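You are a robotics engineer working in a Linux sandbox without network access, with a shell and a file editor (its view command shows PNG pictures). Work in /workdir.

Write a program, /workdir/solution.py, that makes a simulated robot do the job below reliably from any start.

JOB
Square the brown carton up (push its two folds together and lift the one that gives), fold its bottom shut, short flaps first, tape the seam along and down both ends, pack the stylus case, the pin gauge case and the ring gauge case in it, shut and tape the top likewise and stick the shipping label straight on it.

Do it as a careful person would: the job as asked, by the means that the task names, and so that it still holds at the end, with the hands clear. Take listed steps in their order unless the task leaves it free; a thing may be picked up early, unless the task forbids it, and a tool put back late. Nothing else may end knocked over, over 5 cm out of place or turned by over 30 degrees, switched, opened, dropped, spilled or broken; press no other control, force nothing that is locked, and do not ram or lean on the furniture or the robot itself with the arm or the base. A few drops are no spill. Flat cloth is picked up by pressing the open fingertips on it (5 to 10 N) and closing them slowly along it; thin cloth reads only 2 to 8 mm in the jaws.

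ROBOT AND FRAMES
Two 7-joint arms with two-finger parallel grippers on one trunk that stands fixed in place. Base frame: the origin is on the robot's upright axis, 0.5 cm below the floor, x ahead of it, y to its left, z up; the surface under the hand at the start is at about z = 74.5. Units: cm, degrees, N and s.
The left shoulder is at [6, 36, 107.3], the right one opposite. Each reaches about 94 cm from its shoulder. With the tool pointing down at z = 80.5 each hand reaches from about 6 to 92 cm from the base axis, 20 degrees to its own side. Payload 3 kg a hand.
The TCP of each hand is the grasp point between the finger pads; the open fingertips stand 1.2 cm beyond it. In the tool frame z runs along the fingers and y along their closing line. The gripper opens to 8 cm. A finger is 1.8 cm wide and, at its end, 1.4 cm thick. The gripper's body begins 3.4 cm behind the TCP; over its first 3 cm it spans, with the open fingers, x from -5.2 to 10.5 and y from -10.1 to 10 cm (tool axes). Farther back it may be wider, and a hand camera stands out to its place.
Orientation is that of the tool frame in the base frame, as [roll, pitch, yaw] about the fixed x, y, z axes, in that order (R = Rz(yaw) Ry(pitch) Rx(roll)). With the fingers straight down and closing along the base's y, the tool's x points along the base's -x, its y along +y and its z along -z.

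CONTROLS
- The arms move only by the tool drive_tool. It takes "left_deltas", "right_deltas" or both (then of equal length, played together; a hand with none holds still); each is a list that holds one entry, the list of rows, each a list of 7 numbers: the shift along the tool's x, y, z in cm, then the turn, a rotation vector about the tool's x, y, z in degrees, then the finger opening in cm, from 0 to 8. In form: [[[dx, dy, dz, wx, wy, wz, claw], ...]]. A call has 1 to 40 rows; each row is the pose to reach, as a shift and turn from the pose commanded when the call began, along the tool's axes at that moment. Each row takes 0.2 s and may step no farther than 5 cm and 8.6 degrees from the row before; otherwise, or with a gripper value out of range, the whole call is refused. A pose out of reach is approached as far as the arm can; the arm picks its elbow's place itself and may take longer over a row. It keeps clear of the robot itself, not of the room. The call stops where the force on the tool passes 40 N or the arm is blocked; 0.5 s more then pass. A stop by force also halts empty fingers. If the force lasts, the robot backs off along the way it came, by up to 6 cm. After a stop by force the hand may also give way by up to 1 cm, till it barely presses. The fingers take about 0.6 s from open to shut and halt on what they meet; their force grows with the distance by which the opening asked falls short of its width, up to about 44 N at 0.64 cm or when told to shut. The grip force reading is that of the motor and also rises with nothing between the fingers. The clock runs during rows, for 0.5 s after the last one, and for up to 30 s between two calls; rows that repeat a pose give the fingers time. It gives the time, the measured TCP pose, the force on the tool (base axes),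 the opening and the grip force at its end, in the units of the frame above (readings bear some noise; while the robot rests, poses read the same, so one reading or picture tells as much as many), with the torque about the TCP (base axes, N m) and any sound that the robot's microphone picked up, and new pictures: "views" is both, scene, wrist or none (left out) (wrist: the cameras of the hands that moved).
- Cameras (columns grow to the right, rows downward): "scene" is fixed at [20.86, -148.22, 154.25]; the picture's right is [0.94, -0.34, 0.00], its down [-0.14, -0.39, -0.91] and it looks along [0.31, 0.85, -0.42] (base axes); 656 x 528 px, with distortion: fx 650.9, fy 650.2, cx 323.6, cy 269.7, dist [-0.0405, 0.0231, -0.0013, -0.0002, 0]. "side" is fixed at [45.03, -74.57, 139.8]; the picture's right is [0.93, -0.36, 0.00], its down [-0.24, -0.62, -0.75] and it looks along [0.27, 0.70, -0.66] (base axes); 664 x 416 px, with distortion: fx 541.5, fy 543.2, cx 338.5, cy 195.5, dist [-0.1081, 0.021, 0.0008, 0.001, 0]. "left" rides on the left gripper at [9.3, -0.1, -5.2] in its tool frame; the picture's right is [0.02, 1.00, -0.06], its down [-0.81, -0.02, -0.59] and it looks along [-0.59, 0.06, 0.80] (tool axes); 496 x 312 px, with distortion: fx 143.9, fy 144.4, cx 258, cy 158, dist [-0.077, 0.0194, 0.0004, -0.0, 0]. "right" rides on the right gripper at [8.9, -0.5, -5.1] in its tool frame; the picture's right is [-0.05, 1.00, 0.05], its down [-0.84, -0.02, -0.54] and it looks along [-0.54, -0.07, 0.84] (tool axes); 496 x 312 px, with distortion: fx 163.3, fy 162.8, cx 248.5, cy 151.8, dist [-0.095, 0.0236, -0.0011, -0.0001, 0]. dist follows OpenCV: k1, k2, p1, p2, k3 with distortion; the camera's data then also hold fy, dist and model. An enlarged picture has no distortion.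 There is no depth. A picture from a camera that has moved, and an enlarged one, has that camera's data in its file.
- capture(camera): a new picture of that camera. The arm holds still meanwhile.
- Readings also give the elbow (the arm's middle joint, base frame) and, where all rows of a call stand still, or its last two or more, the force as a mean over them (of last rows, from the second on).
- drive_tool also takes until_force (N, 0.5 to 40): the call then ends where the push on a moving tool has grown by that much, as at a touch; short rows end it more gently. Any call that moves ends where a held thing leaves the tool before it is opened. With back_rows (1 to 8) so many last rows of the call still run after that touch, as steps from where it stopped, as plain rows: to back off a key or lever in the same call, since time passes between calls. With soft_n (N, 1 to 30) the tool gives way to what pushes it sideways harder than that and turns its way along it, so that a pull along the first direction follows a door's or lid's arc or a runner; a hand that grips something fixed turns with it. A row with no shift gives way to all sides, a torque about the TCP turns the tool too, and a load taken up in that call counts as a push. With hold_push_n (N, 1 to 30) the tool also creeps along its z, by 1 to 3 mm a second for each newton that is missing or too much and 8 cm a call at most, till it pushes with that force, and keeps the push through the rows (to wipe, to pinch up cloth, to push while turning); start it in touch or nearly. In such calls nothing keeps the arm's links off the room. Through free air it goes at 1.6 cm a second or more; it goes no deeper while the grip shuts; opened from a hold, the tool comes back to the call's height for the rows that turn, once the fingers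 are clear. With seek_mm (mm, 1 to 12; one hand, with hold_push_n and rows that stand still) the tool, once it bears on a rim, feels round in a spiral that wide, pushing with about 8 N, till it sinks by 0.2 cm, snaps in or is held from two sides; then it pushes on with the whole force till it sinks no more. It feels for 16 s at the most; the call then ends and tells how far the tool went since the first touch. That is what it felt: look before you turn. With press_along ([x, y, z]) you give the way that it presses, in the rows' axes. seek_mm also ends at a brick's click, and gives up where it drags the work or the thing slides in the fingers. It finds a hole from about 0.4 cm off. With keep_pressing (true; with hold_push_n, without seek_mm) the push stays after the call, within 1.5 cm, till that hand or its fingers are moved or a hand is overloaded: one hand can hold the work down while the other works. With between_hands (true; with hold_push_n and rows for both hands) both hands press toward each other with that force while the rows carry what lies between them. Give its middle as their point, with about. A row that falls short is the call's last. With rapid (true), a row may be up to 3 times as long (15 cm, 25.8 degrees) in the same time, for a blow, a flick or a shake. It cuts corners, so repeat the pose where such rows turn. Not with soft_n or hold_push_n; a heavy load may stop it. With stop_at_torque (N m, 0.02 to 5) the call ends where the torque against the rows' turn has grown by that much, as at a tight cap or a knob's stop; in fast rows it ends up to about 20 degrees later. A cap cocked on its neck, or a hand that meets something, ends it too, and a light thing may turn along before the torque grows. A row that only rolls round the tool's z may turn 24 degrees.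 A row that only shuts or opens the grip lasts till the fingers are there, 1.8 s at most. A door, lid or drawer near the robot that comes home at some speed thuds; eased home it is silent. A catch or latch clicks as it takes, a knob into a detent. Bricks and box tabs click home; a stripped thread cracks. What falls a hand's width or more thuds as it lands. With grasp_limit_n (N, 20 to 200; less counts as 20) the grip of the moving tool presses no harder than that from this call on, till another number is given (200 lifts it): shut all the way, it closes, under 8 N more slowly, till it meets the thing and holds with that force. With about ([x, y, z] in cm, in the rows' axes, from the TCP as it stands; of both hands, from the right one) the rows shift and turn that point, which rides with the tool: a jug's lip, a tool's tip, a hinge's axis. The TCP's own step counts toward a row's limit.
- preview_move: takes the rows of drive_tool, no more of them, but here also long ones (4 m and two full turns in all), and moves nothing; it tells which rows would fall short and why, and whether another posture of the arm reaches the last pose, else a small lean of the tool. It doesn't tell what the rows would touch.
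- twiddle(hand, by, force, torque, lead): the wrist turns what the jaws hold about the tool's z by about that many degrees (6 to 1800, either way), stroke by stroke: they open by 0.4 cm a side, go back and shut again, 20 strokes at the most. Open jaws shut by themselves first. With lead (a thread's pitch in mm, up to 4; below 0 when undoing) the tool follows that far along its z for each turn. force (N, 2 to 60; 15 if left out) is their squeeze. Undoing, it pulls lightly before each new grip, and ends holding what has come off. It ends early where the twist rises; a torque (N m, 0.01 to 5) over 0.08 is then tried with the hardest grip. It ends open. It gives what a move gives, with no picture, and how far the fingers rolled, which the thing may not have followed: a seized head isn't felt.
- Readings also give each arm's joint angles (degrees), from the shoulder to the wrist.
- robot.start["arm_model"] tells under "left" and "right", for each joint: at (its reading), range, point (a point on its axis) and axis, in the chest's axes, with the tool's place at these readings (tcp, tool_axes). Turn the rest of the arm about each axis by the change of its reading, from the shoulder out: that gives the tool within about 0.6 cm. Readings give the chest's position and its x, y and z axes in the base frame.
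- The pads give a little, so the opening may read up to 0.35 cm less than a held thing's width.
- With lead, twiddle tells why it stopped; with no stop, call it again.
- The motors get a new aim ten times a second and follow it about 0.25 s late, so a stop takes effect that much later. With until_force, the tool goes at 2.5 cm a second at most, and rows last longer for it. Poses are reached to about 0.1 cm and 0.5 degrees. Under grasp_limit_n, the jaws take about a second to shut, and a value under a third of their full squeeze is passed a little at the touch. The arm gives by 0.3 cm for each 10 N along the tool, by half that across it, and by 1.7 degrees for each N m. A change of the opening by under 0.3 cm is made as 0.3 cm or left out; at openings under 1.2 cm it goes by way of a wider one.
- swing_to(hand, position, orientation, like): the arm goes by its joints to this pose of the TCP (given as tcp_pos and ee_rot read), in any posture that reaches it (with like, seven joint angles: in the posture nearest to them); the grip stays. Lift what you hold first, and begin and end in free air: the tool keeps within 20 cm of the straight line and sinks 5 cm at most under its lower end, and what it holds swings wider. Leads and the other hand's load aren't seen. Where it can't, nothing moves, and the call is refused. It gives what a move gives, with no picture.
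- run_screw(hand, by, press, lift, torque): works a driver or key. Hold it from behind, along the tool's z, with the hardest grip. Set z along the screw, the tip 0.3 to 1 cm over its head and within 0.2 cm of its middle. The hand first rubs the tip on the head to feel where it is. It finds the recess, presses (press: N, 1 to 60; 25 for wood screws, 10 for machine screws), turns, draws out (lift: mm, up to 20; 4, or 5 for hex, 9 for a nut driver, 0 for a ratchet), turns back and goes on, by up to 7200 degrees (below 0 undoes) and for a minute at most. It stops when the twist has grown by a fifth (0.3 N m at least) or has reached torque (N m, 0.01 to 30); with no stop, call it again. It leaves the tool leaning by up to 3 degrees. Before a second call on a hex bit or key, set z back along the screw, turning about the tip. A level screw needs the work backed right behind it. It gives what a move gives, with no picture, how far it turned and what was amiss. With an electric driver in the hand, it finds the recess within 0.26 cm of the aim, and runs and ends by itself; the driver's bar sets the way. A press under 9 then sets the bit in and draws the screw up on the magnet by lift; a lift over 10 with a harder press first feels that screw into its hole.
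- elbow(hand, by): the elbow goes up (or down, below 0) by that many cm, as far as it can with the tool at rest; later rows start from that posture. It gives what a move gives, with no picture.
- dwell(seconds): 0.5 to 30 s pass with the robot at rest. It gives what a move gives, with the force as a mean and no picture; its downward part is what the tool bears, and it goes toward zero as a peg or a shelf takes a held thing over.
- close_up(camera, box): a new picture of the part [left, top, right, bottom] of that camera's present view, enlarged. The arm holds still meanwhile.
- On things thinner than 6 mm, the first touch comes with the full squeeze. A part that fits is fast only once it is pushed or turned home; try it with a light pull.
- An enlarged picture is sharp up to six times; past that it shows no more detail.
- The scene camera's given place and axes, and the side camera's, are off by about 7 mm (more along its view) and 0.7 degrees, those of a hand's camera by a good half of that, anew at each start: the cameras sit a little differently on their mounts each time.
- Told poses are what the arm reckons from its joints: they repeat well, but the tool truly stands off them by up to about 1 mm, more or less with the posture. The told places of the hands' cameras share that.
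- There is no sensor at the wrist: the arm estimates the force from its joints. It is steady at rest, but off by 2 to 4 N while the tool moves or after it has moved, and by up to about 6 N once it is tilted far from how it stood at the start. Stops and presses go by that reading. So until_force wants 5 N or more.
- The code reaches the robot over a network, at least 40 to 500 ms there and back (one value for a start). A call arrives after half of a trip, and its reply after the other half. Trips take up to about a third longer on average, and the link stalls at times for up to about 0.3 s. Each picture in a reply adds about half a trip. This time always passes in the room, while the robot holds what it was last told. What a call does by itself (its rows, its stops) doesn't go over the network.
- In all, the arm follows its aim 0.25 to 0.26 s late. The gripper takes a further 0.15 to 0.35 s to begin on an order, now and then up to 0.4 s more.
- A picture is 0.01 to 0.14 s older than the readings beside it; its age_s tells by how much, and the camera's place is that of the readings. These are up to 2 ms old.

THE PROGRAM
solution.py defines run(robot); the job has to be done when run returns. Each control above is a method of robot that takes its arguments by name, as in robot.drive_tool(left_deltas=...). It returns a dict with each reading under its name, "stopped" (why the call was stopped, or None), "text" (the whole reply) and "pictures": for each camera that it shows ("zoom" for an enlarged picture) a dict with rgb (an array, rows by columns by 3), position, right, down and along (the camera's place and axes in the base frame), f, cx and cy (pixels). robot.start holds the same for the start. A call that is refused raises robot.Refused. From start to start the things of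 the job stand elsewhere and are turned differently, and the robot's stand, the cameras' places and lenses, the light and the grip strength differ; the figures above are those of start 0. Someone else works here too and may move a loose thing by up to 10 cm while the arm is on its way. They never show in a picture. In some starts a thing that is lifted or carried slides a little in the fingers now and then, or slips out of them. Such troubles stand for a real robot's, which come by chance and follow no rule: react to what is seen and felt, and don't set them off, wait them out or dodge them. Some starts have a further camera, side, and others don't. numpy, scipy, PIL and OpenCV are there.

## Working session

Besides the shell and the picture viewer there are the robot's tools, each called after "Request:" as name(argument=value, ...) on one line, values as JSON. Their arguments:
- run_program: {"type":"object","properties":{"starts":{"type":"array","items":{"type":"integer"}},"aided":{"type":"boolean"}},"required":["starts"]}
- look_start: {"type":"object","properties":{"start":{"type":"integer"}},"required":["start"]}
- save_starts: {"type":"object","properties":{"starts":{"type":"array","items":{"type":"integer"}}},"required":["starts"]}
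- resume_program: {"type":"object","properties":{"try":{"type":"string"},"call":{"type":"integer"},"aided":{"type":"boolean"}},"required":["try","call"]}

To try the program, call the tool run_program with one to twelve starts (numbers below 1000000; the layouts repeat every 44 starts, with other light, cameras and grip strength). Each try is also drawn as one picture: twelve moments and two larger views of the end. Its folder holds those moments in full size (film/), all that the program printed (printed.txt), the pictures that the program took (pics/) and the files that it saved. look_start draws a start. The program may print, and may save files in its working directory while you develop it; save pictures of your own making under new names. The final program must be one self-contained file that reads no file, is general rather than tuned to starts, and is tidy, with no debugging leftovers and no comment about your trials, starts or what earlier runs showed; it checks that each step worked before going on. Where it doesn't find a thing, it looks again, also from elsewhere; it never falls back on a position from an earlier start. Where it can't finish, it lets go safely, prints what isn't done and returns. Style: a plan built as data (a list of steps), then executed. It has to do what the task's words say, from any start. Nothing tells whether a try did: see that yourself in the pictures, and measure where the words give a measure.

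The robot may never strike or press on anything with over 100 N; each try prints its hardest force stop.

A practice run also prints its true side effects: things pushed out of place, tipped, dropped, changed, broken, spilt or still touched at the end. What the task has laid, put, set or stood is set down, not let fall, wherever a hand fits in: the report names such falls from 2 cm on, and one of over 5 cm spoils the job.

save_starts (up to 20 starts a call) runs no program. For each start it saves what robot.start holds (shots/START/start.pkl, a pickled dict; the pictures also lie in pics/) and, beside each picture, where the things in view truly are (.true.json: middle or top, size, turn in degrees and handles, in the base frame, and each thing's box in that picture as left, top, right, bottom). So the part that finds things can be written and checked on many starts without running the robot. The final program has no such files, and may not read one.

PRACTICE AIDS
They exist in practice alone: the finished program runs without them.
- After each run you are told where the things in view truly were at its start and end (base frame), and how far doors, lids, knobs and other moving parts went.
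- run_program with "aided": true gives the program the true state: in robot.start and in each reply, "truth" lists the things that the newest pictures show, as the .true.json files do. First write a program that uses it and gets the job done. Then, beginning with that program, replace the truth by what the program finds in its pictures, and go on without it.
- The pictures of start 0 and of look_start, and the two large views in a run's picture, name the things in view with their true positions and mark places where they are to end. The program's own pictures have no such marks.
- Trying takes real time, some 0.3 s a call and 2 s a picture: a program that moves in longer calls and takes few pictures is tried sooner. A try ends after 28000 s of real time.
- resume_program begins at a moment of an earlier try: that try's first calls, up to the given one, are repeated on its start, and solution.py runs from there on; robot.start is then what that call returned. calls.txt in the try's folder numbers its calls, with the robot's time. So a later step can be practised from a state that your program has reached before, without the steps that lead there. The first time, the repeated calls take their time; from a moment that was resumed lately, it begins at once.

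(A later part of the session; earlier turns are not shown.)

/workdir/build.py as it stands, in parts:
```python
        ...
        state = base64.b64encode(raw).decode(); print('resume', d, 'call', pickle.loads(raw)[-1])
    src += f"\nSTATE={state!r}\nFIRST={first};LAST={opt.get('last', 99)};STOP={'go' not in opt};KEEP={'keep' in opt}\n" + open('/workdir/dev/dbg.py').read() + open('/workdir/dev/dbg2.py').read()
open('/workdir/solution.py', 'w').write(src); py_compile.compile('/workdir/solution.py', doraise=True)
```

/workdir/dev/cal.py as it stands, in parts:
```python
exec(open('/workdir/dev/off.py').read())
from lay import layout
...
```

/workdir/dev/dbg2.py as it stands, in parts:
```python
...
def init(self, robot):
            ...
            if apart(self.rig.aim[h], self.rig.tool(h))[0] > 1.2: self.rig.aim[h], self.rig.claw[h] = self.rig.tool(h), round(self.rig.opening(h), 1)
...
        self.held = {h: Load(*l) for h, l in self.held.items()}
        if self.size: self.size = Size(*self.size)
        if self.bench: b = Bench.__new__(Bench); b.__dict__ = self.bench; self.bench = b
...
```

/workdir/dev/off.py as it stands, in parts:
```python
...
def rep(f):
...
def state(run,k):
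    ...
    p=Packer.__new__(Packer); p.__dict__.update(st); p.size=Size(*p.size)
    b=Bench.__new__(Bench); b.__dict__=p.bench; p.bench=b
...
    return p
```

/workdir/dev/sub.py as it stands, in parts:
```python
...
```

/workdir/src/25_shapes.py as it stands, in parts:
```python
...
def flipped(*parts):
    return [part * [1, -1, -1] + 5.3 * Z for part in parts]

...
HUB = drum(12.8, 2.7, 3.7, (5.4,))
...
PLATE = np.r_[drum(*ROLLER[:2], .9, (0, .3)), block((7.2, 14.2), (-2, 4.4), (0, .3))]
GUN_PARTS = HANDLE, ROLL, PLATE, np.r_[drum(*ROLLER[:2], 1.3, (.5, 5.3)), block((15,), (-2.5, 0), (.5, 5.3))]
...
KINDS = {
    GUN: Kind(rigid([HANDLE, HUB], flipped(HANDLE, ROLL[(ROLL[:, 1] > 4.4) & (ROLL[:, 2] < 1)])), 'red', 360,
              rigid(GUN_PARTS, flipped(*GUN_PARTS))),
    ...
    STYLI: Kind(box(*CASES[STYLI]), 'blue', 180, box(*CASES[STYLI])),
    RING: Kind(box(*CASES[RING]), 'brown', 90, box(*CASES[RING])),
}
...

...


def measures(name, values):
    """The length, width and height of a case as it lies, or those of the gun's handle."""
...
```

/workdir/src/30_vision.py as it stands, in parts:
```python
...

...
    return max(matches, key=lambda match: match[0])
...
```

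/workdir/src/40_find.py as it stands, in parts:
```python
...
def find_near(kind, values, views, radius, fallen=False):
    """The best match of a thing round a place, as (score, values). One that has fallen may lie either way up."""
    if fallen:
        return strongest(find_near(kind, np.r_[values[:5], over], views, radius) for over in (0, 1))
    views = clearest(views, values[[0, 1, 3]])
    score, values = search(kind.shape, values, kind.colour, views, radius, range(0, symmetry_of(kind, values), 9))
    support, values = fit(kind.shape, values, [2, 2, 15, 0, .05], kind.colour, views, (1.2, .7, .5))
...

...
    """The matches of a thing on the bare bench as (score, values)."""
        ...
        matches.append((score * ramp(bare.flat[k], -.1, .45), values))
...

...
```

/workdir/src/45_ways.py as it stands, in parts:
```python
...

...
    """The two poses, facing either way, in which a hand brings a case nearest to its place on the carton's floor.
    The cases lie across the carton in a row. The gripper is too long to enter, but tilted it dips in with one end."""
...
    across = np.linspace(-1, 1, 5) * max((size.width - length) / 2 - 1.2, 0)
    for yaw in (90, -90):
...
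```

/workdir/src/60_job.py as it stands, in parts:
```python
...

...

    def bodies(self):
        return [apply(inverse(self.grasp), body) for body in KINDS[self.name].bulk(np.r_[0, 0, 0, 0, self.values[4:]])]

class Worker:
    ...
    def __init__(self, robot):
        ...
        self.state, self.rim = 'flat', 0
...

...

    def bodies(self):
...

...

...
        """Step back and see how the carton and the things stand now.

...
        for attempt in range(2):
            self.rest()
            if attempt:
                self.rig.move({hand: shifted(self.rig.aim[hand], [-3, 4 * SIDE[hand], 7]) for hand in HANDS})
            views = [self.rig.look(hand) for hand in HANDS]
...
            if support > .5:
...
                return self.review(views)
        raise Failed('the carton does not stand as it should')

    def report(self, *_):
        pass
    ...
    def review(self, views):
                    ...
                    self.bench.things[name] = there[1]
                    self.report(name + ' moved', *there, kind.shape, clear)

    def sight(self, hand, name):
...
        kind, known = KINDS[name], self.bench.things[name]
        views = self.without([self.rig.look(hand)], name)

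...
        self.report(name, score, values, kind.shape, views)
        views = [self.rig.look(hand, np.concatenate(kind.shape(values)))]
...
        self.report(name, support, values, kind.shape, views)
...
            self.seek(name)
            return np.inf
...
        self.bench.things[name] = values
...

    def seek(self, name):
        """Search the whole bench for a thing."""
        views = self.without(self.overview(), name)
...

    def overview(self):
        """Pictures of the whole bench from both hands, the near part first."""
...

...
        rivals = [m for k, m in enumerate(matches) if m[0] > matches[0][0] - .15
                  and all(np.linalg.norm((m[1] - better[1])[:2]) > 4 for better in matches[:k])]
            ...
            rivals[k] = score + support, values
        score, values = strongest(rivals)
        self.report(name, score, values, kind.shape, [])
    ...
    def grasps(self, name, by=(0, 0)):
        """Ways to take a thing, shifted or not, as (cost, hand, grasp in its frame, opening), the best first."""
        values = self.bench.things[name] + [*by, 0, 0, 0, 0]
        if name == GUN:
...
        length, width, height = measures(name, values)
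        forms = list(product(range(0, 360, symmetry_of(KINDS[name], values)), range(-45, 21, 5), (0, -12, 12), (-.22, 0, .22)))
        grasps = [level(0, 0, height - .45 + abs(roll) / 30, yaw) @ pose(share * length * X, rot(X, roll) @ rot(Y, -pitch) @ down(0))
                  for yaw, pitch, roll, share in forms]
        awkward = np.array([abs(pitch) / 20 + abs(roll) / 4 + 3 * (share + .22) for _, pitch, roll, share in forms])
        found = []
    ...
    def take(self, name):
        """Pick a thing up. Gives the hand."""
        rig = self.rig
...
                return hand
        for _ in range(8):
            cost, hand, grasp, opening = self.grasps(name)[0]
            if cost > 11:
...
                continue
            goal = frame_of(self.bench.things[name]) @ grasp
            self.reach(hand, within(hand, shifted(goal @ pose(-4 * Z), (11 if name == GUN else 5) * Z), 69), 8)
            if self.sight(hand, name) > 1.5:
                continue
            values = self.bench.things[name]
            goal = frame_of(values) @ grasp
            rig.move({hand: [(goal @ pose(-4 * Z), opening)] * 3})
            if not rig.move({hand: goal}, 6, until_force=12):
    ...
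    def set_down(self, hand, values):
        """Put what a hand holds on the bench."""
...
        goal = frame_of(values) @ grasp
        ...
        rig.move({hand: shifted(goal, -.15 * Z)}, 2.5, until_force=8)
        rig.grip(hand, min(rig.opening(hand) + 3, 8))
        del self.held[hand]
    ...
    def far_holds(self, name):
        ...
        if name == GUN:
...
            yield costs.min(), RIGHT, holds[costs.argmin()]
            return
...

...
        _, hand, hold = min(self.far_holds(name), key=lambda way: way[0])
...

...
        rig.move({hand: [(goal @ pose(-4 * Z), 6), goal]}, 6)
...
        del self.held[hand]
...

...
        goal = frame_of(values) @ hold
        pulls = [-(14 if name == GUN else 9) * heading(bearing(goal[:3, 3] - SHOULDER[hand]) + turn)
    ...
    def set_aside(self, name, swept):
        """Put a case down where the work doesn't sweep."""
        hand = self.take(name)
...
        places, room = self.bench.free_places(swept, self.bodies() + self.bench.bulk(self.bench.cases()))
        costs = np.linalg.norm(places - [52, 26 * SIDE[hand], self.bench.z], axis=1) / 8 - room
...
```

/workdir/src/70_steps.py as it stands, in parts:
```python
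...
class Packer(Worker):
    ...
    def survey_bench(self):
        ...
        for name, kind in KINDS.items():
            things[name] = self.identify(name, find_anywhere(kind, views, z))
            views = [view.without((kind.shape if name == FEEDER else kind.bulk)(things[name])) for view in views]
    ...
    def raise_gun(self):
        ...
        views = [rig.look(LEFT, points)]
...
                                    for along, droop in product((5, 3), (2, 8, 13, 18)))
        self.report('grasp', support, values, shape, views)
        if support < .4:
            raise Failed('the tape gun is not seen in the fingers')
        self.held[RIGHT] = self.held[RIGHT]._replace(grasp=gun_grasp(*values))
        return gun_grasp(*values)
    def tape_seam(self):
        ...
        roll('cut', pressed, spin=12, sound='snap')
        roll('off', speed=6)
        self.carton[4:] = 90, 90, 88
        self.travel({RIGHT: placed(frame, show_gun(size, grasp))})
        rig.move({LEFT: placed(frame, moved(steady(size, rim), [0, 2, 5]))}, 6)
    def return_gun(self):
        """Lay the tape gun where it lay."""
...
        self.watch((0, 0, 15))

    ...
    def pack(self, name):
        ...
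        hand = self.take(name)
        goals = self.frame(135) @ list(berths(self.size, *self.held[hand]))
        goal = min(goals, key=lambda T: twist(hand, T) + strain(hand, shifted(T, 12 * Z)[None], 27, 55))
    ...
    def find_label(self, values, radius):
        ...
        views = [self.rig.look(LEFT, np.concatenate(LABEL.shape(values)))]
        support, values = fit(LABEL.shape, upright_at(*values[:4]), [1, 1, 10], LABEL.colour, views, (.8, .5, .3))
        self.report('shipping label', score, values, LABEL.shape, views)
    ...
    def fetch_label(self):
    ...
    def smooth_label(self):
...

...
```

```bash
cd /workdir && python3 - <<'E'
exec(open('dev/sub.py').read())
sub(30,"def best(matches):","def strongest(matches):")
sub(40,"return best(find_near","return strongest(find_near")
sub(25,"'brown', 180, box","'brown', 90, box")
sub(25,'''def measures(name, values):''','''def symmetry_of(kind, values):
    return int(max(kind.symmetry, 180 * values[5]))


def measures(name, values):''')
sub(40,"range(0, kind.symmetry, 9))","range(0, symmetry_of(kind, values), 9))")
sub(45,"def berths(size, name, scale, grasp):","def berths(size, name, grasp, values):")
sub(45,'''    gap = min((size.length - scale * sum(WIDTHS[case] for case in CASES) - 1) / 2, 3)
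    length, width, height = np.multiply(CASES[name], scale)
    end = size.length / 2 - gap - width / 2
    x = {STYLI: end, PINS: -end, RING: scale * (WIDTHS[PINS] - WIDTHS[STYLI]) / 2}[name]
    points = np.r_[apply(grasp, hand_points(width + .7)), KINDS[name].shape(np.array([0, 0, 0, 0, scale]))[0]]
''','''    widths = {case: values[4] * CASES[case][1] for case in CASES}
    gap = min((size.length - sum(widths.values()) - 1) / 2, 3)
    length, width, _ = measures(name, values)
    end = size.length / 2 - gap - widths[name] / 2
    x = {STYLI: end, PINS: -end, RING: (widths[PINS] - widths[STYLI]) / 2}[name]
    points = np.r_[apply(grasp, hand_points(width + .7)), KINDS[name].shape(np.r_[0, 0, 0, 0, values[4:]])[0]]
''')
sub(60,'''class Load(namedtuple('Load', 'name grasp')):
    """A thing in a hand, with the hand's pose in the thing's frame."""
''','''class Load(namedtuple('Load', 'name grasp values')):
    """A thing in a hand, with the hand's pose in the thing's frame and the values with which it lay."""
''')
sub(60,"bulk(np.array([0, 0, 0, 0, 1.]))]","bulk(np.r_[0, 0, 0, 0, self.values[4:]])]")
sub(60,"self.held, self.homes = {}, {}","self.held, self.gun_home = {}, None")
s=open('src/60_job.py').read()
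a=s.index("    def watch(self"); b=s.index("    def report(self")
s=s[:a]+'''    def watch(self, slack=(0, 0, 0), states=()):
        """Step back and see how the carton and the things stand now.

        Slack is for the carton's corners and flaps, and states are others that it may have got into."""
        def match(state):
            _, start = search(self.shape(state), self.carton, 'card', views, 12 + 8 * attempt, range(-36, 37, 6), cell=1)
            return *fit(self.shape(state), start, (3, 3, 15, 0, *slack), 'card', views, (3, 2, 1.4, 1, .6, .4)), state
        for attempt in range(2):
            self.rest()
            if attempt:
                self.rig.move({hand: shifted(self.rig.aim[hand], [-3, 4 * SIDE[hand], 7]) for hand in HANDS})
            views = [self.rig.look(hand) for hand in HANDS]
            support, values, state = strongest(map(match, (self.state, *states)))
            self.report('carton', support, values, self.shape(state), views)
            if support > .5:
                self.carton, self.state = values, state
                return self.review(views)
        raise Failed('the carton does not stand as it should')

'''+s[b:]
s=s.replace('''    def shape(self):
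        return flat_carton if self.state == 'flat' else open_carton(self.size, self.rim, self.state == 'lying')
''','''    def shape(self, state):
        return flat_carton if state == 'flat' else open_carton(self.size, self.rim, state == 'lying')
''').replace("return self.shape()(self.carton)","return self.shape(self.state)(self.carton)").replace('''                    self.report(name + ' moved', *there, kind.shape, clear)
        return views
''','''                    self.report(name + ' moved', *there, kind.shape, clear)
''')
a=s.index("    def sight(self"); b=s.index("    def overview(self")
s=s[:a]+'''    def sight(self, hand, name):
        """Look at a thing from a hand near it, and tell how far it is from lying as it did."""
        kind, known = KINDS[name], self.bench.things[name]
        views = self.without([self.rig.look(hand)], name)

        def likelihood(match):
            return match[0] - np.linalg.norm((match[1] - known) * [.01, .01, 0, 0, 0, .06])
        score, values = max(find_near(kind, known, views, 2), find_near(kind, known, views, 16, True), key=likelihood)
        self.report(name, score, values, kind.shape, views)
        views = [self.rig.look(hand, np.concatenate(kind.shape(values)))]
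        support, values = max((fit(kind.shape, np.r_[values[:5], over], [1, 1, 10, 0, .05], kind.colour, views, (.8, .5, .3))
                               for over in (0, 1)), key=likelihood)
        self.report(name, support, values, kind.shape, views)
        if score + support < 1.15:
            self.seek(name)
            return np.inf
        values[2] = known[2] + wrap(values[2] - known[2], symmetry_of(kind, values))
        self.bench.things[name] = values
        return np.linalg.norm((values - known) * [1, 1, 1 / 6, 0, 0, 9])

    def seek(self, name):
        """Search the whole bench for a thing."""
        views = self.without(self.overview(), name)
        matches = find_anywhere(KINDS[name], views, self.bench.z, True)
        matches.append(find_near(KINDS[name], self.bench.things[name], views, 22, True))
        self.bench.things[name] = self.identify(name, matches)

'''+s[b:]
s=s.replace('''    def identify(self, name, views, z):
        """Pick a thing out of an overview; enlarged pictures decide between close matches."""
        kind = KINDS[name]
        matches = find_anywhere(kind, views, z)
''','''    def identify(self, name, matches):
        """Pick a thing out of its matches in an overview; enlarged pictures decide between close ones."""
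        kind, matches = KINDS[name], sorted(matches, key=lambda match: -match[0])
''').replace("max(rivals, key=lambda match: match[0])","strongest(rivals)")
s=s.replace("self.bench.things[name] + [*by, 0, 0, 0]","self.bench.things[name] + [*by, 0, 0, 0, 0]")
s=s.replace('''            return [(6 * strain(RIGHT, frame_of(values)[None] @ gun_grasp(), 0, 66), RIGHT, gun_grasp(), 6)]
''','''            tool = frame_of(values)[None] @ gun_grasp()
            cost = self.hindrance(RIGHT, tool, 6, name)[0] + 6 * strain(RIGHT, tool, 0, 66) + 99 * values[5]
            return [(cost, RIGHT, gun_grasp(), 6)]
''').replace("np.multiply(CASES[name], values[4])","measures(name, values)").replace("range(0, 360, KINDS[name].symmetry)","range(0, 360, symmetry_of(KINDS[name], values))")
s=s.replace('''        rig = self.rig
        for _ in range(8):
            cost, hand, grasp, opening = self.grasps(name)[0]
            if cost > 11:
                self.draw_near(name)
                continue
''','''        rig = self.rig
        for hand, load in self.held.items():
            if load.name == name:
                return hand
        for _ in range(8):
            cost, hand, grasp, opening = self.grasps(name)[0]
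            if cost > 11:
                self.free_up(name)
                continue
''').replace('''            goal = frame_of(self.bench.things[name]) @ grasp
            rig.move({hand: [(goal @ pose(-4 * Z), opening)] * 3})
            if not rig.move({hand: goal}, 6, until_force=12):
                if abs(rig.grip(hand, 0) / WIDTHS[name] - 1) < .22:
                    self.held[hand] = Load(name, grasp)
                    self.homes.setdefault(name, self.bench.things.pop(name))
''','''            values = self.bench.things[name]
            goal = frame_of(values) @ grasp
            rig.move({hand: [(goal @ pose(-4 * Z), opening)] * 3})
            if not rig.move({hand: goal}, 6, until_force=12):
                widths = np.array([measures(name, np.r_[values[:5], over])[1] for over in (0, 1)])
                if abs(rig.grip(hand, 0) / widths - 1).min() < .22:
                    self.held[hand] = Load(name, grasp, self.bench.things.pop(name))
                    if name == GUN and self.gun_home is None:
                        self.gun_home = values
''').replace("rig, (name, grasp) = self.rig, self.held[hand]","rig, (name, grasp, _) = self.rig, self.held[hand]").replace("min(WIDTHS[name] + 3, 8)","min(rig.opening(hand) + 3, 8)")
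s=s.replace('''            forms = list(product(range(0, 36, 5), range(-24, 25, 6)))
            holds = [pose([-4.3, 0, 3.6], rot(X, roll) @ rot(Y, -pitch) @ down(0)) for pitch, roll in forms]
            costs = self.hindrance(RIGHT, frame @ holds, 6, name) + np.abs(forms) @ [.03, .15]
''','''            forms = np.array(list(product((0, 180), range(-35, 36, 5), range(-24, 25, 6) if self.gun_home is None else [0])))
            holds = [pose(BUTT + abs(roll) / 30 * Z, rot(X, roll) @ rot(Y, -pitch) @ down(back + 180 * values[5]))
                     for back, pitch, roll in forms]
            costs = self.hindrance(RIGHT, frame @ holds, 6, name) + abs(forms) @ [.05, .03, .15]
''')
s=s.replace('''    def draw_near(self, name):
        """Drag a thing that no hand can pick up toward the robot."""
        rig = self.rig
        _, hand, hold = min(self.far_holds(name), key=lambda way: way[0])
        self.reach(hand, within(hand, shifted(frame_of(self.bench.things[name]) @ hold @ pose(-5 * Z), 6 * Z), 69), 8)
        if self.sight(hand, name) > 1.5:
            return
        values = self.bench.things[name]
''','''    def free_up(self, name):
        """Bring a thing that no hand can pick up to where one can."""
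        _, hand, hold = min(self.far_holds(name), key=lambda way: way[0])
        above = shifted(frame_of(self.bench.things[name]) @ hold @ pose(-5 * Z), (14 if name == GUN else 6) * Z)
        self.reach(hand, within(hand, above, 69), 8)
        if self.sight(hand, name) < 1.5:
            (self.right_gun if name == GUN and self.gun_home is not None else self.draw_near)(name, hand, hold)

    def right_gun(self, name, hand, hold):
        """Lift the fallen gun by its handle's end, so that it swings down in a light grip, and lay it back right side up."""
        rig, values = self.rig, self.bench.things[name]
        goal, yaw = frame_of(values) @ hold, bearing(np.cross(hold[:3, 1], Z))
        rig.move({hand: [(goal @ pose(-4 * Z), 6), goal]}, 6)
        rig.grip(hand, 0, grasp_limit_n=20)
        self.held[hand] = Load(name, pose(BUTT, axes(X, Z)), self.bench.things.pop(name))
        rig.move({hand: within(hand, pose(goal[:3, 3] + 31 * Z, down(values[2] + yaw)), 64)}, 8)
        head, turn = frame_of(self.gun_home) @ pose(24.5 * X), down(yaw + 180 * values[5])
        self.reach(hand, within(hand, head @ pose(32 * Z, turn), 68), 0)
        head[:2, 3] = rig.aim[hand][:2, 3]
        rig.shift(hand, -5 * Z, 1, until_force=5)
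        length = rig.tool(hand)[2, 3] - self.bench.z
        rig.move({hand: [head @ pose(rot(Y, slope) @ [-length, 0, BUTT[2]], turn) for slope in range(85, -1, -5)]}, 7)
        rig.grip(hand, 6, grasp_limit_n=200)
        del self.held[hand]
        self.bench.things[name] = np.r_[apply(head, -24.5 * X)[:2], self.gun_home[2:]]
        rig.shift(hand, 6 * Z)

    def draw_near(self, name, hand, hold):
        """Drag a thing toward the robot."""
        rig, values = self.rig, self.bench.things[name]
''').replace("        self.homes[name] = self.bench.things[name].copy()\n","").replace('''        start = self.bench.things[name]
        hand = self.take(name)
''','''        hand = self.take(name)
        start = self.held[hand].values
''')
open('src/60_job.py','w').write(s)
sub(25,"ROLLER = np.array([23.4, -3.6, 2.9])\n","BUTT, ROLLER = np.array([[-4.3, 0, 2.9], [23.4, -3.6, 2.9]])\n")
sub(40,'''    return sorted(matches, key=lambda match: -match[0])''','    return matches')
sub(40,"as (score, values), the best first.","as (score, values).")
sub(40,"def find_anywhere(kind, views, z, fallen):","def find_anywhere(kind, views, z, fallen=False):")
sub(70,"self.identify(name, views, z)","self.identify(name, find_anywhere(kind, views, z))")
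sub(70,'''        support, values = max((fit(shape, (along, 2.6, droop), (2, .6, 8), 'black', views, (2, 1.4, 1, .6, .4))
                               for along, droop in product((5, 3), (2, 8, 13, 18))), key=lambda match: match[0])
''','''        support, values = strongest(fit(shape, (along, 2.6, droop), (2, .6, 8), 'black', views, (2, 1.4, 1, .6, .4))
                                    for along, droop in product((5, 3), (2, 8, 13, 18)))
''')
sub(70,"Load(GUN, gun_grasp(*values))","self.held[RIGHT]._replace(grasp=gun_grasp(*values))")
sub(70,'''        if RIGHT not in self.held:
            self.take(GUN)
        self.set_down(RIGHT, self.homes[GUN])
        self.carton[4:] = 90, 90, 88
''','''        self.set_down(self.take(GUN), self.gun_home)
''')
sub(70,'''        roll('off', speed=6)
''','''        roll('off', speed=6)
        self.carton[4:] = 90, 90, 88
''')
sub(70,"berths(self.size, name, self.homes[name][4], self.held[hand].grasp)","berths(self.size, *self.held[hand])")
sub(70,"np.r_[values[:4], 1], [1, 1, 10, 0, 0]","upright_at(*values[:4]), [1, 1, 10]")
sub(70,"np.r_[feeder[:3], feeder[3] + FEEDER_TOP, 1]","upright_at(*feeder[:3], feeder[3] + FEEDER_TOP)")
sub(70,"np.r_[frame[:2, 3], self.carton[2], frame[2, 3], 1]","upright_at(*frame[:2, 3], self.carton[2], frame[2, 3])")
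s=open('src/70_steps.py').read(); a=s.index("    def recover(self")
s=s[:a]+'''    def recover(self):
        """After a mishap: note where a load has slipped out, back away, put down what is still held and look."""
        rig = self.rig
        for hand, (name, grasp, values) in list(self.held.items()):
            if rig.opening(hand) < 1:
                frame = rig.tool(hand) @ inverse(grasp)
                self.bench.things[name] = np.r_[frame[:2, 3], bearing(np.cross(frame[:3, 1], Z)), values[3:]]
                del self.held[hand]
        rig.move({hand: (rig.aim[hand], 0 if hand in self.held else max(rig.claw[hand], 3)) for hand in HANDS}, grasp_limit_n=200)
        rig.move({hand: shifted(rig.aim[hand] @ pose(-3 * Z), 2 * Z) for hand in HANDS}, 5)
        for hand, (name, _, values) in list(self.held.items()):
            self.set_down(hand, self.gun_home if name == GUN else values)
        if self.bench:
            self.watch(10 * (self.carton[4:] != 0) * [1, 0, 1] * (self.state != 'flat'), ['standing'] * (self.state == 'lying'))
'''
open('src/70_steps.py','w').write(s)
s=open('dev/dbg2.py').read()
s=s.replace("        self.held = {h: Load(*l) for h, l in self.held.items()}\n","""        if 'homes' in state:
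            six = lambda v: np.r_[v, 0][:6]
            self.gun_home = six(self.homes[GUN]) if GUN in self.homes else None; self.held = {h: (*l, six(self.homes[l[0]])) for h, l in self.held.items()}; del self.homes
            if self.bench: self.bench['things'] = {n: six(v) for n, v in self.bench['things'].items()}
        self.held = {h: Load(*l) for h, l in self.held.items()}
""")
open('dev/dbg2.py','w').write(s)
s=open('dev/off.py').read(); s=s.replace("p.bench=b\n","p.bench=b\n    b.things={n:np.r_[v,0][:6] for n,v in b.things.items()}; p.__dict__.setdefault('gun_home',None)\n"); open('dev/off.py','w').write(s)
E
./build.py; python3 - <<'E'
exec(open('/workdir/dev/bmap.py').read())
for i in (2,7,12,21,23,26,33,39):
    p=state(f'110_start{i}',7 if i in (2,21,26,39) else 6); t=frame_of(p.bench.things[GUN])[None]@gun_grasp(); print(i,round(p.grasps(GUN)[0][0],1),round(6*strain(RIGHT,t,0,66),1),round(twist(RIGHT,t[0])),end=' | ')
print(); ims=[]; k=KINDS[GUN]
for f in sorted(glob.glob('runs/110_start21/rep_*_tape.pkl'))[:10]+sorted(glob.glob('runs/110_start2[6]/rep_*_tape.pkl'))[:2]+sorted(glob.glob('runs/110_start2/rep_*_tape.pkl'))[:2]:
    r=rep(f); V=r['views']; v0=np.r_[r['values'],0]; zoom=V[0].picture.get('dist') is None
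    R=[fit(k.shape,np.r_[v0[:5],o],[1,1,10,0,.05],k.colour,V,(.8,.5,.3)) if zoom else find_near(k,np.r_[v0[:5],o],V,16) for o in (0,1)]
    print(f[9:],zoom,[(round(s,2),v[:3].round(1).tolist()) for s,v in R])
    if not zoom: ims+= [draw(V[0],k.shape(strongest(R)[1]))]
sheet(ims[:6],3)
E
```

```text
2 0.0 0.0 0 | 7 122.9 39.1 0 | 12 0.0 0.0 0 | 21 0.0 0.0 0 | 23 632.1 68.4 0 | 26 0.0 0.0 0 | 33 0.0 0.0 0 | 39 0.0 0.0 0 | 
start21/rep_181_tape.pkl False [(np.float64(0.81), [53.2, -72.6, 377.6]), (np.float64(0.55), [52.7, -72.7, 376.5])]
start21/rep_182_tape.pkl True [(np.float64(0.76), [53.1, -72.7, 377.8]), (np.float64(0.49), [53.0, -72.8, 376.3])]
start21/rep_240_tape.pkl False [(np.float64(0.55), [72.6, -19.7, 628.3]), (np.float64(0.7), [72.6, -19.8, 628.3])]
start21/rep_241_tape.pkl True [(np.float64(0.68), [72.6, -19.7, 628.4]), (np.float64(0.79), [72.6, -19.8, 628.3])]
start21/rep_243_tape.pkl False [(np.float64(0.55), [72.6, -19.7, 267.8]), (np.float64(0.55), [66.3, -35.1, 450.5])]
start21/rep_244_tape.pkl True [(np.float64(0.7), [72.6, -19.7, 267.7]), (np.float64(0.8), [72.6, -19.8, 267.6])]
start21/rep_251_tape.pkl False [(np.float64(0.51), [74.3, -19.9, 621.5]), (np.float64(0.65), [74.3, -20.0, 621.5])]
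start21/rep_252_tape.pkl True [(np.float64(0.78), [74.2, -20.6, 441.9]), (np.float64(0.66), [74.2, -20.6, 441.4])]
start21/rep_255_tape.pkl False [(np.float64(0.6), [74.3, -20.4, 621.2]), (np.float64(0.57), [74.4, -20.0, 801.0])]
start21/rep_256_tape.pkl True [(np.float64(0.82), [74.5, -19.3, 620.7]), (np.float64(0.8), [74.5, -19.4, 621.3])]
start26/rep_145_tape.pkl False [(np.float64(0.81), [46.6, -60.3, 314.2]), (np.float64(0.59), [46.5, -60.2, 313.7])]
start26/rep_146_tape.pkl True [(np.float64(0.96), [46.6, -60.3, 314.5]), (np.float64(0.7), [46.6, -60.3, 313.8])]
start2/rep_140_tape.pkl False [(np.float64(0.84), [74.0, -57.9, 396.0]), (np.float64(0.57), [74.6, -57.5, 395.3])]
start2/rep_141_tape.pkl True [(np.float64(0.73), [73.8, -57.9, 395.3]), (np.float64(0.56), [73.8, -58.0, 395.2])]
```

View /tmp/m.png

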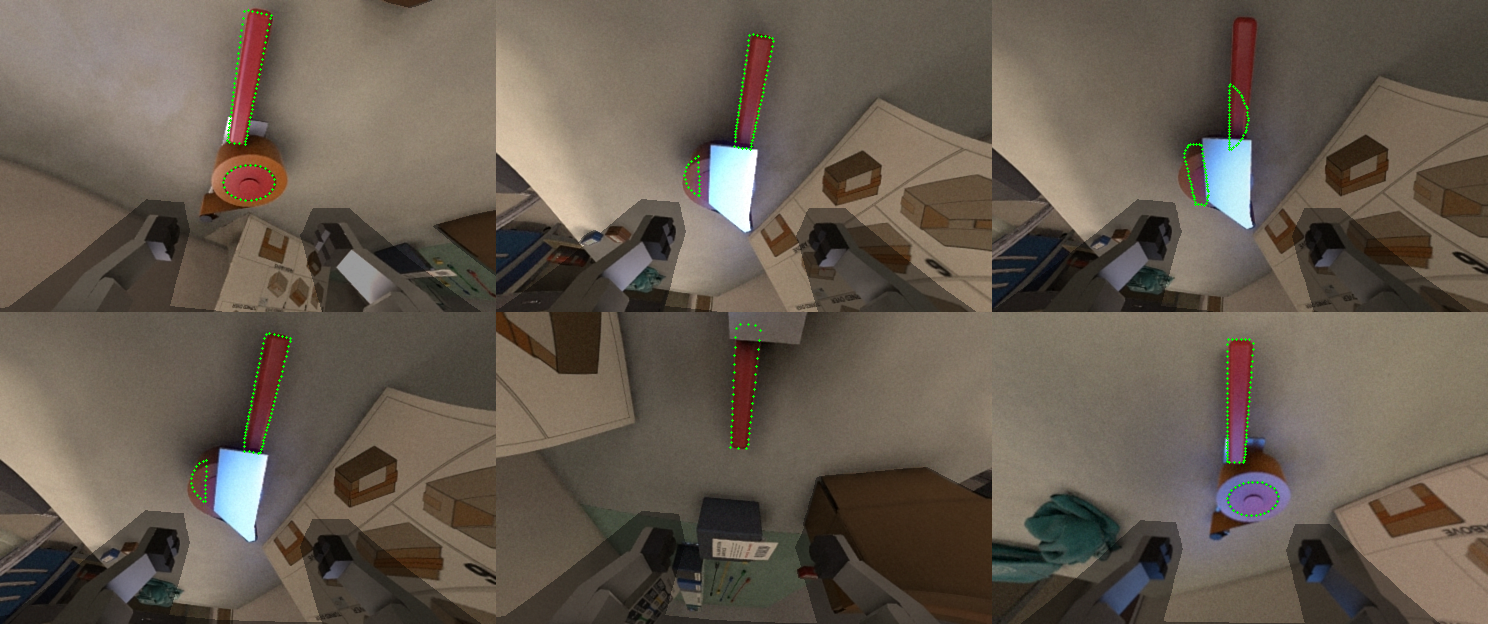

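```bash
cd /workdir && python3 - <<'E'
exec(open('dev/sub.py').read())
sub(25,"+ 5.3 * Z for part","+ 5.7 * Z for part")
sub(25,"ROLL[:, 1] > 4.4","ROLL[:, 1] > 4")
sub(40,"symmetry_of(kind, values), 9))","symmetry_of(kind, values), 6))")
sub(60,"""        support, values = max((fit(kind.shape, np.r_[values[:5], over], [1, 1, 10, 0, .05], kind.colour, views, (.8, .5, .3))
                               for over in (0, 1)), key=likelihood)
""","""        support, values = fit(kind.shape, values, [1, 1, 10, 0, .05], kind.colour, views, (.8, .5, .3))
""")
sub(60,"""
        def likelihood(match):
            return match[0] - np.linalg.norm((match[1] - known) * [.01, .01, 0, 0, 0, .06])
        score, values = max(find_near(kind, known, views, 2), find_near(kind, known, views, 16, True), key=likelihood)
""","""        score, values = max((find_near(kind, known, views, radius, radius > 2) for radius in (2, 16)),
                            key=lambda match: match[0] - np.linalg.norm((match[1] - known) * [.01, .01, 0, 0, 0, .04]))
""")
sub(60,"score + support < 1.15","score + support < 1.1")
E
python3 - <<'E'
exec(open('/workdir/dev/bmap.py').read())
k=KINDS[GUN]
for f in sorted(glob.glob('runs/110_start21/rep_*_tape.pkl'))[:18]:
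    r=rep(f); V=r['views']; v0=np.r_[r['values'],0]
    if V[0].picture.get('dist') is not None: print(f[21:24],[(float(round(s,2)),v[:2].round().tolist(),round(wrap(v[2]))) for s,v in [find_near(k,np.r_[v0[:5],o],V,16) for o in (0,1)]])
E
./build.py from=110_start21:8 last=10 go
```

```text
181 [(0.81, [53.0, -73.0], 18), (0.52, [54.0, -72.0], -163)]
240 [(0.55, [73.0, -20.0], -92), (0.81, [73.0, -20.0], -91)]
243 [(0.55, [73.0, -20.0], -92), (0.77, [73.0, -20.0], -92)]
251 [(0.51, [74.0, -20.0], -98), (0.75, [74.0, -20.0], -98)]
255 [(0.6, [74.0, -20.0], -99), (0.55, [75.0, -19.0], -99)]
259 [(0.67, [74.0, -21.0], 81), (0.76, [74.0, -20.0], -99)]
263 [(0.6, [74.0, -20.0], -99), (0.53, [75.0, -19.0], -99)]
267 [(0.69, [74.0, -21.0], 81), (0.76, [74.0, -20.0], -99)]
271 [(0.61, [74.0, -20.0], -99), (0.54, [74.0, -19.0], -99)]
resume /workdir/runs/110_start21 call 225
```

Request:
resume_program(try="110_start21", call=225, aided=true)

```text
start 21: the program ran to its end; ended at 798 s after 133 calls; force stops 1, the hardest at 40 N; side effects: none; picture: runs/112_start21/film.png
truly, at the start (base frame, cm): stylus case middle [70.7, -18.8, 75.3], turned 128.0 degrees; brown carton inside top [57.8, -27.3, 81.5], turned -167.0 degrees; pin gauge case middle [67.2, 9.2, 75.5], turned -116.0 degrees; ring gauge case middle [74.0, -12.9, 75.5], turned -46.0 degrees; shipping label middle [76.2, 5.0, 81.5], turned -102.0 degrees; brown carton back wall middle [44.9, -34.7, 75.1], turned to 178.0 degrees (shut 90.0, open 0.0); brown carton right wall middle [42.2, -35.4, 74.5], turned to 2.0 degrees (shut 90.0, open 0.0); brown carton back top flap middle [46.8, -43.1, 75.1], turned to 0.0 degrees (shut 90.0, open 0.0); brown carton back bottom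 flap middle [42.9, -26.4, 75.1], turned to 0.0 degrees (shut 90.0, open 0.0); brown carton right top flap middle [44.1, -43.3, 74.5], turned to -0.0 degrees (shut 90.0, open 0.0); brown carton right bottom flap middle [40.4, -27.4, 74.5], turned to -0.0 degrees (shut 90.0, open 0.0); label feeder middle [78.7, 4.5, 77.8], turned -102.0 degrees; brown carton front top flap middle [60.8, -39.8, 74.2], turned to 0.0 degrees (shut 90.0, open 0.0); brown carton left wall middle [61.4, -30.8, 74.8], turned to 2.0 degrees (shut 90.0, open 0.0); brown carton front bottom flap middle [56.8, -23.1, 74.2], turned to 0.0 degrees (shut 90.0, open 0.0); brown carton left top flap middle [63.3, -38.8, 74.8], turned to 0.0 degrees (shut 90.0, open 0.0)
truly, at the end (base frame, cm): brown carton middle [52.0, -5.7, 86.2], turned 1.0 degrees; stylus case middle [24.2, -72.1, 75.3], turned 39.0 degrees; brown carton inside top [51.9, 1.7, 90.5], turned 1.0 degrees; pin gauge case middle [54.0, 40.1, 75.5], turned -27.0 degrees; ring gauge case middle [38.1, -64.1, 75.5], turned -75.0 degrees; shipping label middle [76.2, 5.0, 81.5], turned -102.0 degrees; brown carton back bottom flap middle [51.9, 5.4, 91.0], turned to 90.3 degrees (shut 90.0, open 0.0); brown carton front bottom flap middle [52.0, -2.0, 91.0], turned to 90.3 degrees (shut 90.0, open 0.0); brown carton left bottom flap middle [45.6, 1.6, 90.7], turned to 90.0 degrees (shut 90.0, open 0.0); brown carton back wall middle [51.9, 9.0, 86.2], turned to 90.4 degrees (shut 90.0, open 0.0); brown carton left wall middle [41.9, 1.5, 86.2], turned to 89.6 degrees (shut 90.0, open 0.0); brown carton back top flap middle [51.9, 8.9, 77.6], turned to 1.1 degrees (shut 90.0, open 0.0); brown carton front top flap middle [52.0, -5.7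, 77.6], turned to -0.3 degrees (shut 90.0, open 0.0)
truly, parts that move: brown carton back wall turns from 90 (shut) to 0 (open) degrees: 178 at the start, 45.1 to 178 on the way, 90.4 at the end; brown carton right wall turns from 90 (shut) to 0 (open) degrees: 2 at the start, 2 to 134.9 on the way, 89.6 at the end; brown carton back top flap turns from 90 (shut) to 0 (open) degrees: 0 at the start, -0.1 to 1.2 on the way, 1.1 at the end; brown carton back bottom flap turns from 90 (shut) to 0 (open) degrees: 0 at the start, -1.6 to 90.3 on the way, 90.3 at the end; brown carton right top flap turns from 90 (shut) to 0 (open) degrees: -0 at the start, -0 to -0 on the way, -0 at the end; brown carton right bottom flap turns from 90 (shut) to 0 (open) degrees: -0 at the start, -4.5 to 109.5 on the way, 90 at the end; brown carton front top flap turns from 90 (shut) to 0 (open) degrees: 0 at the start, -0.3 to 1.3 on the way, -0.3 at the end; brown carton left wall turns from 90 (shut) to 0 (open) degrees: 2 at the start, 2 to 134.9 on the way, 89.6 at the end
Could not put the tape gun back: stopped in row 13 (right hand): the held thing left the tool; the commanded pose is now the measured one.
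Could not put the tape gun back: the tape gun could not be picked up.
Could not put the tape gun back: stopped in row 25 (right hand): the held thing left the tool; the commanded pose is now the measured one.
Not done: put the tape gun back; turn the carton over.
```

```bash
cd /workdir && ./lg.sh 112 60 | sed -E 's/ [bflr][bt]=-?[0-9]*//g' | ./sq.sh 150 | head -48
```

```text
/workdir/runs/112_start21
#288 r:[ 73.6 -11.8 95.9] e=0.07 F=[0 2 1] g=8.0 l:[ 38 29.5 114 ] e=0.07 F=[-1 -2 0] g=0.0 
 tape gun 0.49 75.62 -15.38 453.56 73.95 0.95 1.00 | true [74.4, -25.0, 76.8] -86.0 
 tape gun 0.55 75.70 -15.32 453.74 73.95 0.96 1.00 | true [74.5, -25.0, 76.8] -86.0 
#291 l:[ 37.9 19.9 119 ] e=0.12 F=[-1 -2 1] g=0.0 r:[ 38 -28.1 119 ] e=0.07 F=[1 1 2] g=0.0 
#294 l:[ 38.1 20 119 ] e=0.07 F=[-0 -3 -1] g=0.0 r:[ 38 -28 119] e=0.06 F=[-1 2 2] g=0.0 
 tape gun 0.46 74.99 -15.74 279.74 73.95 0.96 1.00 
#297 r:[ 74.3 -11.5 95.9] e=0.02 F=[1 0 2] g=8.0 l:[ 38 29.5 114 ] e=0.10 F=[-0 -3 -1] g=0.0 
 tape gun 0.48 76.29 -15.08 452.53 73.95 0.96 1.00 | true [74.8, -24.7, 76.8] -87.0 
 tape gun 0.55 76.29 -15.08 452.74 73.95 0.95 1.00 | true [75.0, -24.7, 76.8] -87.0 
#300 l:[ 38 20 119] e=0.08 F=[-0 -4 1] g=0.0 r:[ 38 -28 119] e=0.05 F=[ 1 1 -0] g=0.0 
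#303 l:[ 38 20 119.1] e=0.07 F=[-1 -3 -0] g=0.0 r:[ 38 -28 119] e=0.06 F=[-0 1 2] g=0.0 
 tape gun 0.38 75.84 -16.02 280.99 73.95 1.01 1.00 
!! Failed('the tape gun could not be picked up') ['return_gun:1792', 'take:1405']
#307 l:[ 38 20 119.1] e=0.06 F=[-0 -3 0] g=3.0 r:[ 37.9 -28 119 ] e=0.08 F=[-0 1 2] g=3.0 
#308 l:[ 37.2 20.3 123.9] e=0.07 F=[-1 -1 -1] g=3.0 r:[ 37 -28 123.8] e=0.06 F=[-0 1 0] g=3.0 
#309 l:[ 38 29.5 114 ] e=0.09 F=[ 0 -3 0] g=0.0 r:[ 38 -26.4 114 ] e=0.03 F=[-1 1 2] g=0.0 
 carton 0.65 52.04 1.62 0.60 73.95 89.43 85.00 61.35 | true [51.9, 1.7, 90.5] 1.0 
== 8 put the tape gun back (call 311)
#312 r:[ 75 -11.8 95.9] e=0.01 F=[1 2 1] g=8.0 
 tape gun 0.50 77.49 -15.58 633.50 73.95 0.99 1.00 | true [75.8, -24.4, 76.8] -88.0 
 tape gun 0.54 77.43 -15.48 633.46 73.95 0.99 1.00 | true [75.7, -24.4, 76.8] -88.0 
#315 l:[ 38 20 119.1] e=0.09 F=[ 0 -2 -0] g=0.0 r:[ 37.9 -28.1 119 ] e=0.09 F=[1 1 1] g=0.0 
#318 l:[ 38 20 119.1] e=0.07 F=[ 1 -1 -0] g=0.0 r:[ 38 -28.1 119.1] e=0.13 F=[ 0 -0 1] g=0.0 
 tape gun 0.39 76.66 -15.53 279.27 73.95 0.99 1.00 
#321 r:[ 76 -11.4 95.9] e=0.07 F=[-1 -0 0] g=8.0 q=[ 161 -64 -112 70 -57 81 -56] l:[ 38 29.5 114 ] e=0.09 F=[ 1 -1 -0] g=0.0 
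 tape gun 0.47 77.92 -17.02 631.79 73.95 0.99 1.00 | true [76.3, -24.2, 76.8] -89.0 
 tape gun 0.53 77.92 -17.15 632.14 73.95 0.99 1.00 | true [76.3, -24.2, 76.8] -89.0 
#324 l:[ 38 20 119] e=0.06 F=[-1 -2 0] g=0.0 r:[ 38 -28 119] e=0.04 F=[-0 2 1] g=0.0 
#327 l:[ 38 20 119] e=0.07 F=[ 1 -1 -1] g=0.0 r:[ 38 -28 119.1] e=0.08 F=[0 1 1] g=0.0 
 tape gun 0.43 77.37 -15.03 277.88 73.95 0.96 1.00 
#330 r:[ 76.8 -11.2 95.8] e=0.01 F=[-0 1 1] g=8.0 l:[ 38 29.5 114 ] e=0.12 F=[ 0 -3 1] g=0.0 
 tape gun 0.53 78.72 -13.66 629.96 73.95 0.95 0.00 | true [76.8, -24.0, 76.8] -90.0 
 tape gun 0.64 78.62 -13.64 630.19 73.95 0.95 0.00 | true [76.8, -24.0, 76.8] -90.0 
#333 r:[ 77 -11.6 99.6] e=0.06 F=[-1 1 1] g=8.0 q=[ 160 -55 -123 70 -27 70 95] 
#334 r:[ 78.6 -11 95.8] e=0.21 F=[-1 0 3] g=8.0 q=[ 163 -56 -129 71 -24 61 116] 
 tape gun 0.77 79.08 -14.69 270.38 73.95 0.93 1.00 | true [77.1, -23.9, 76.8] -90.0 
 tape gun 0.80 79.12 -14.61 270.02 73.95 0.93 1.00 | true [77.1, -23.9, 76.8] -90.0 
#337 r:[ 78.3 -12.1 99.6] e=0.11 F=[-0 1 2] g=8.0 
#338 r:[ 79.1 -12 95.7] e=0.13 F=[-1 1 1] g=8.0 
 tape gun 0.58 79.31 -14.60 268.86 73.95 0.92 1.00 | true [77.3, -23.8, 76.8] -91.0 
 tape gun 0.80 79.40 -14.53 269.27 73.95 0.92 1.00 | true [77.3, -23.8, 76.8] -91.0 
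#341 r:[ 79.6 -10.6 77.8] e=1.02 F=[-3 -5 18] g=6.0 q=[ 162 -86 -114 62 -59 60 -56] 
#342 r:[ 79.5 -10.4 77.8] e=0.94 F=[-2 -3 17] g=2.3 q=[ 162 -86 -114 61 -59 60 -56] 
#343 r:[ 70.9 -13.2 107.9] e=0.11 F=[ 0 2 -2] g=2.2 
#344 r:[ 73.7 -64.1 106 ] e=0.10 F=[-0 0 -3] g=2.2 
#345 r:[ 73.8 -64.1 104 ] e=3.10 F=[ 1 1 -0] g=2.2 TOUCH
#346 r:[ 49 -71.8 89.5] e=13.35 F=[-0 0 1] g=1.1 stopped in row 25 (right hand): the held thing left the tool
```

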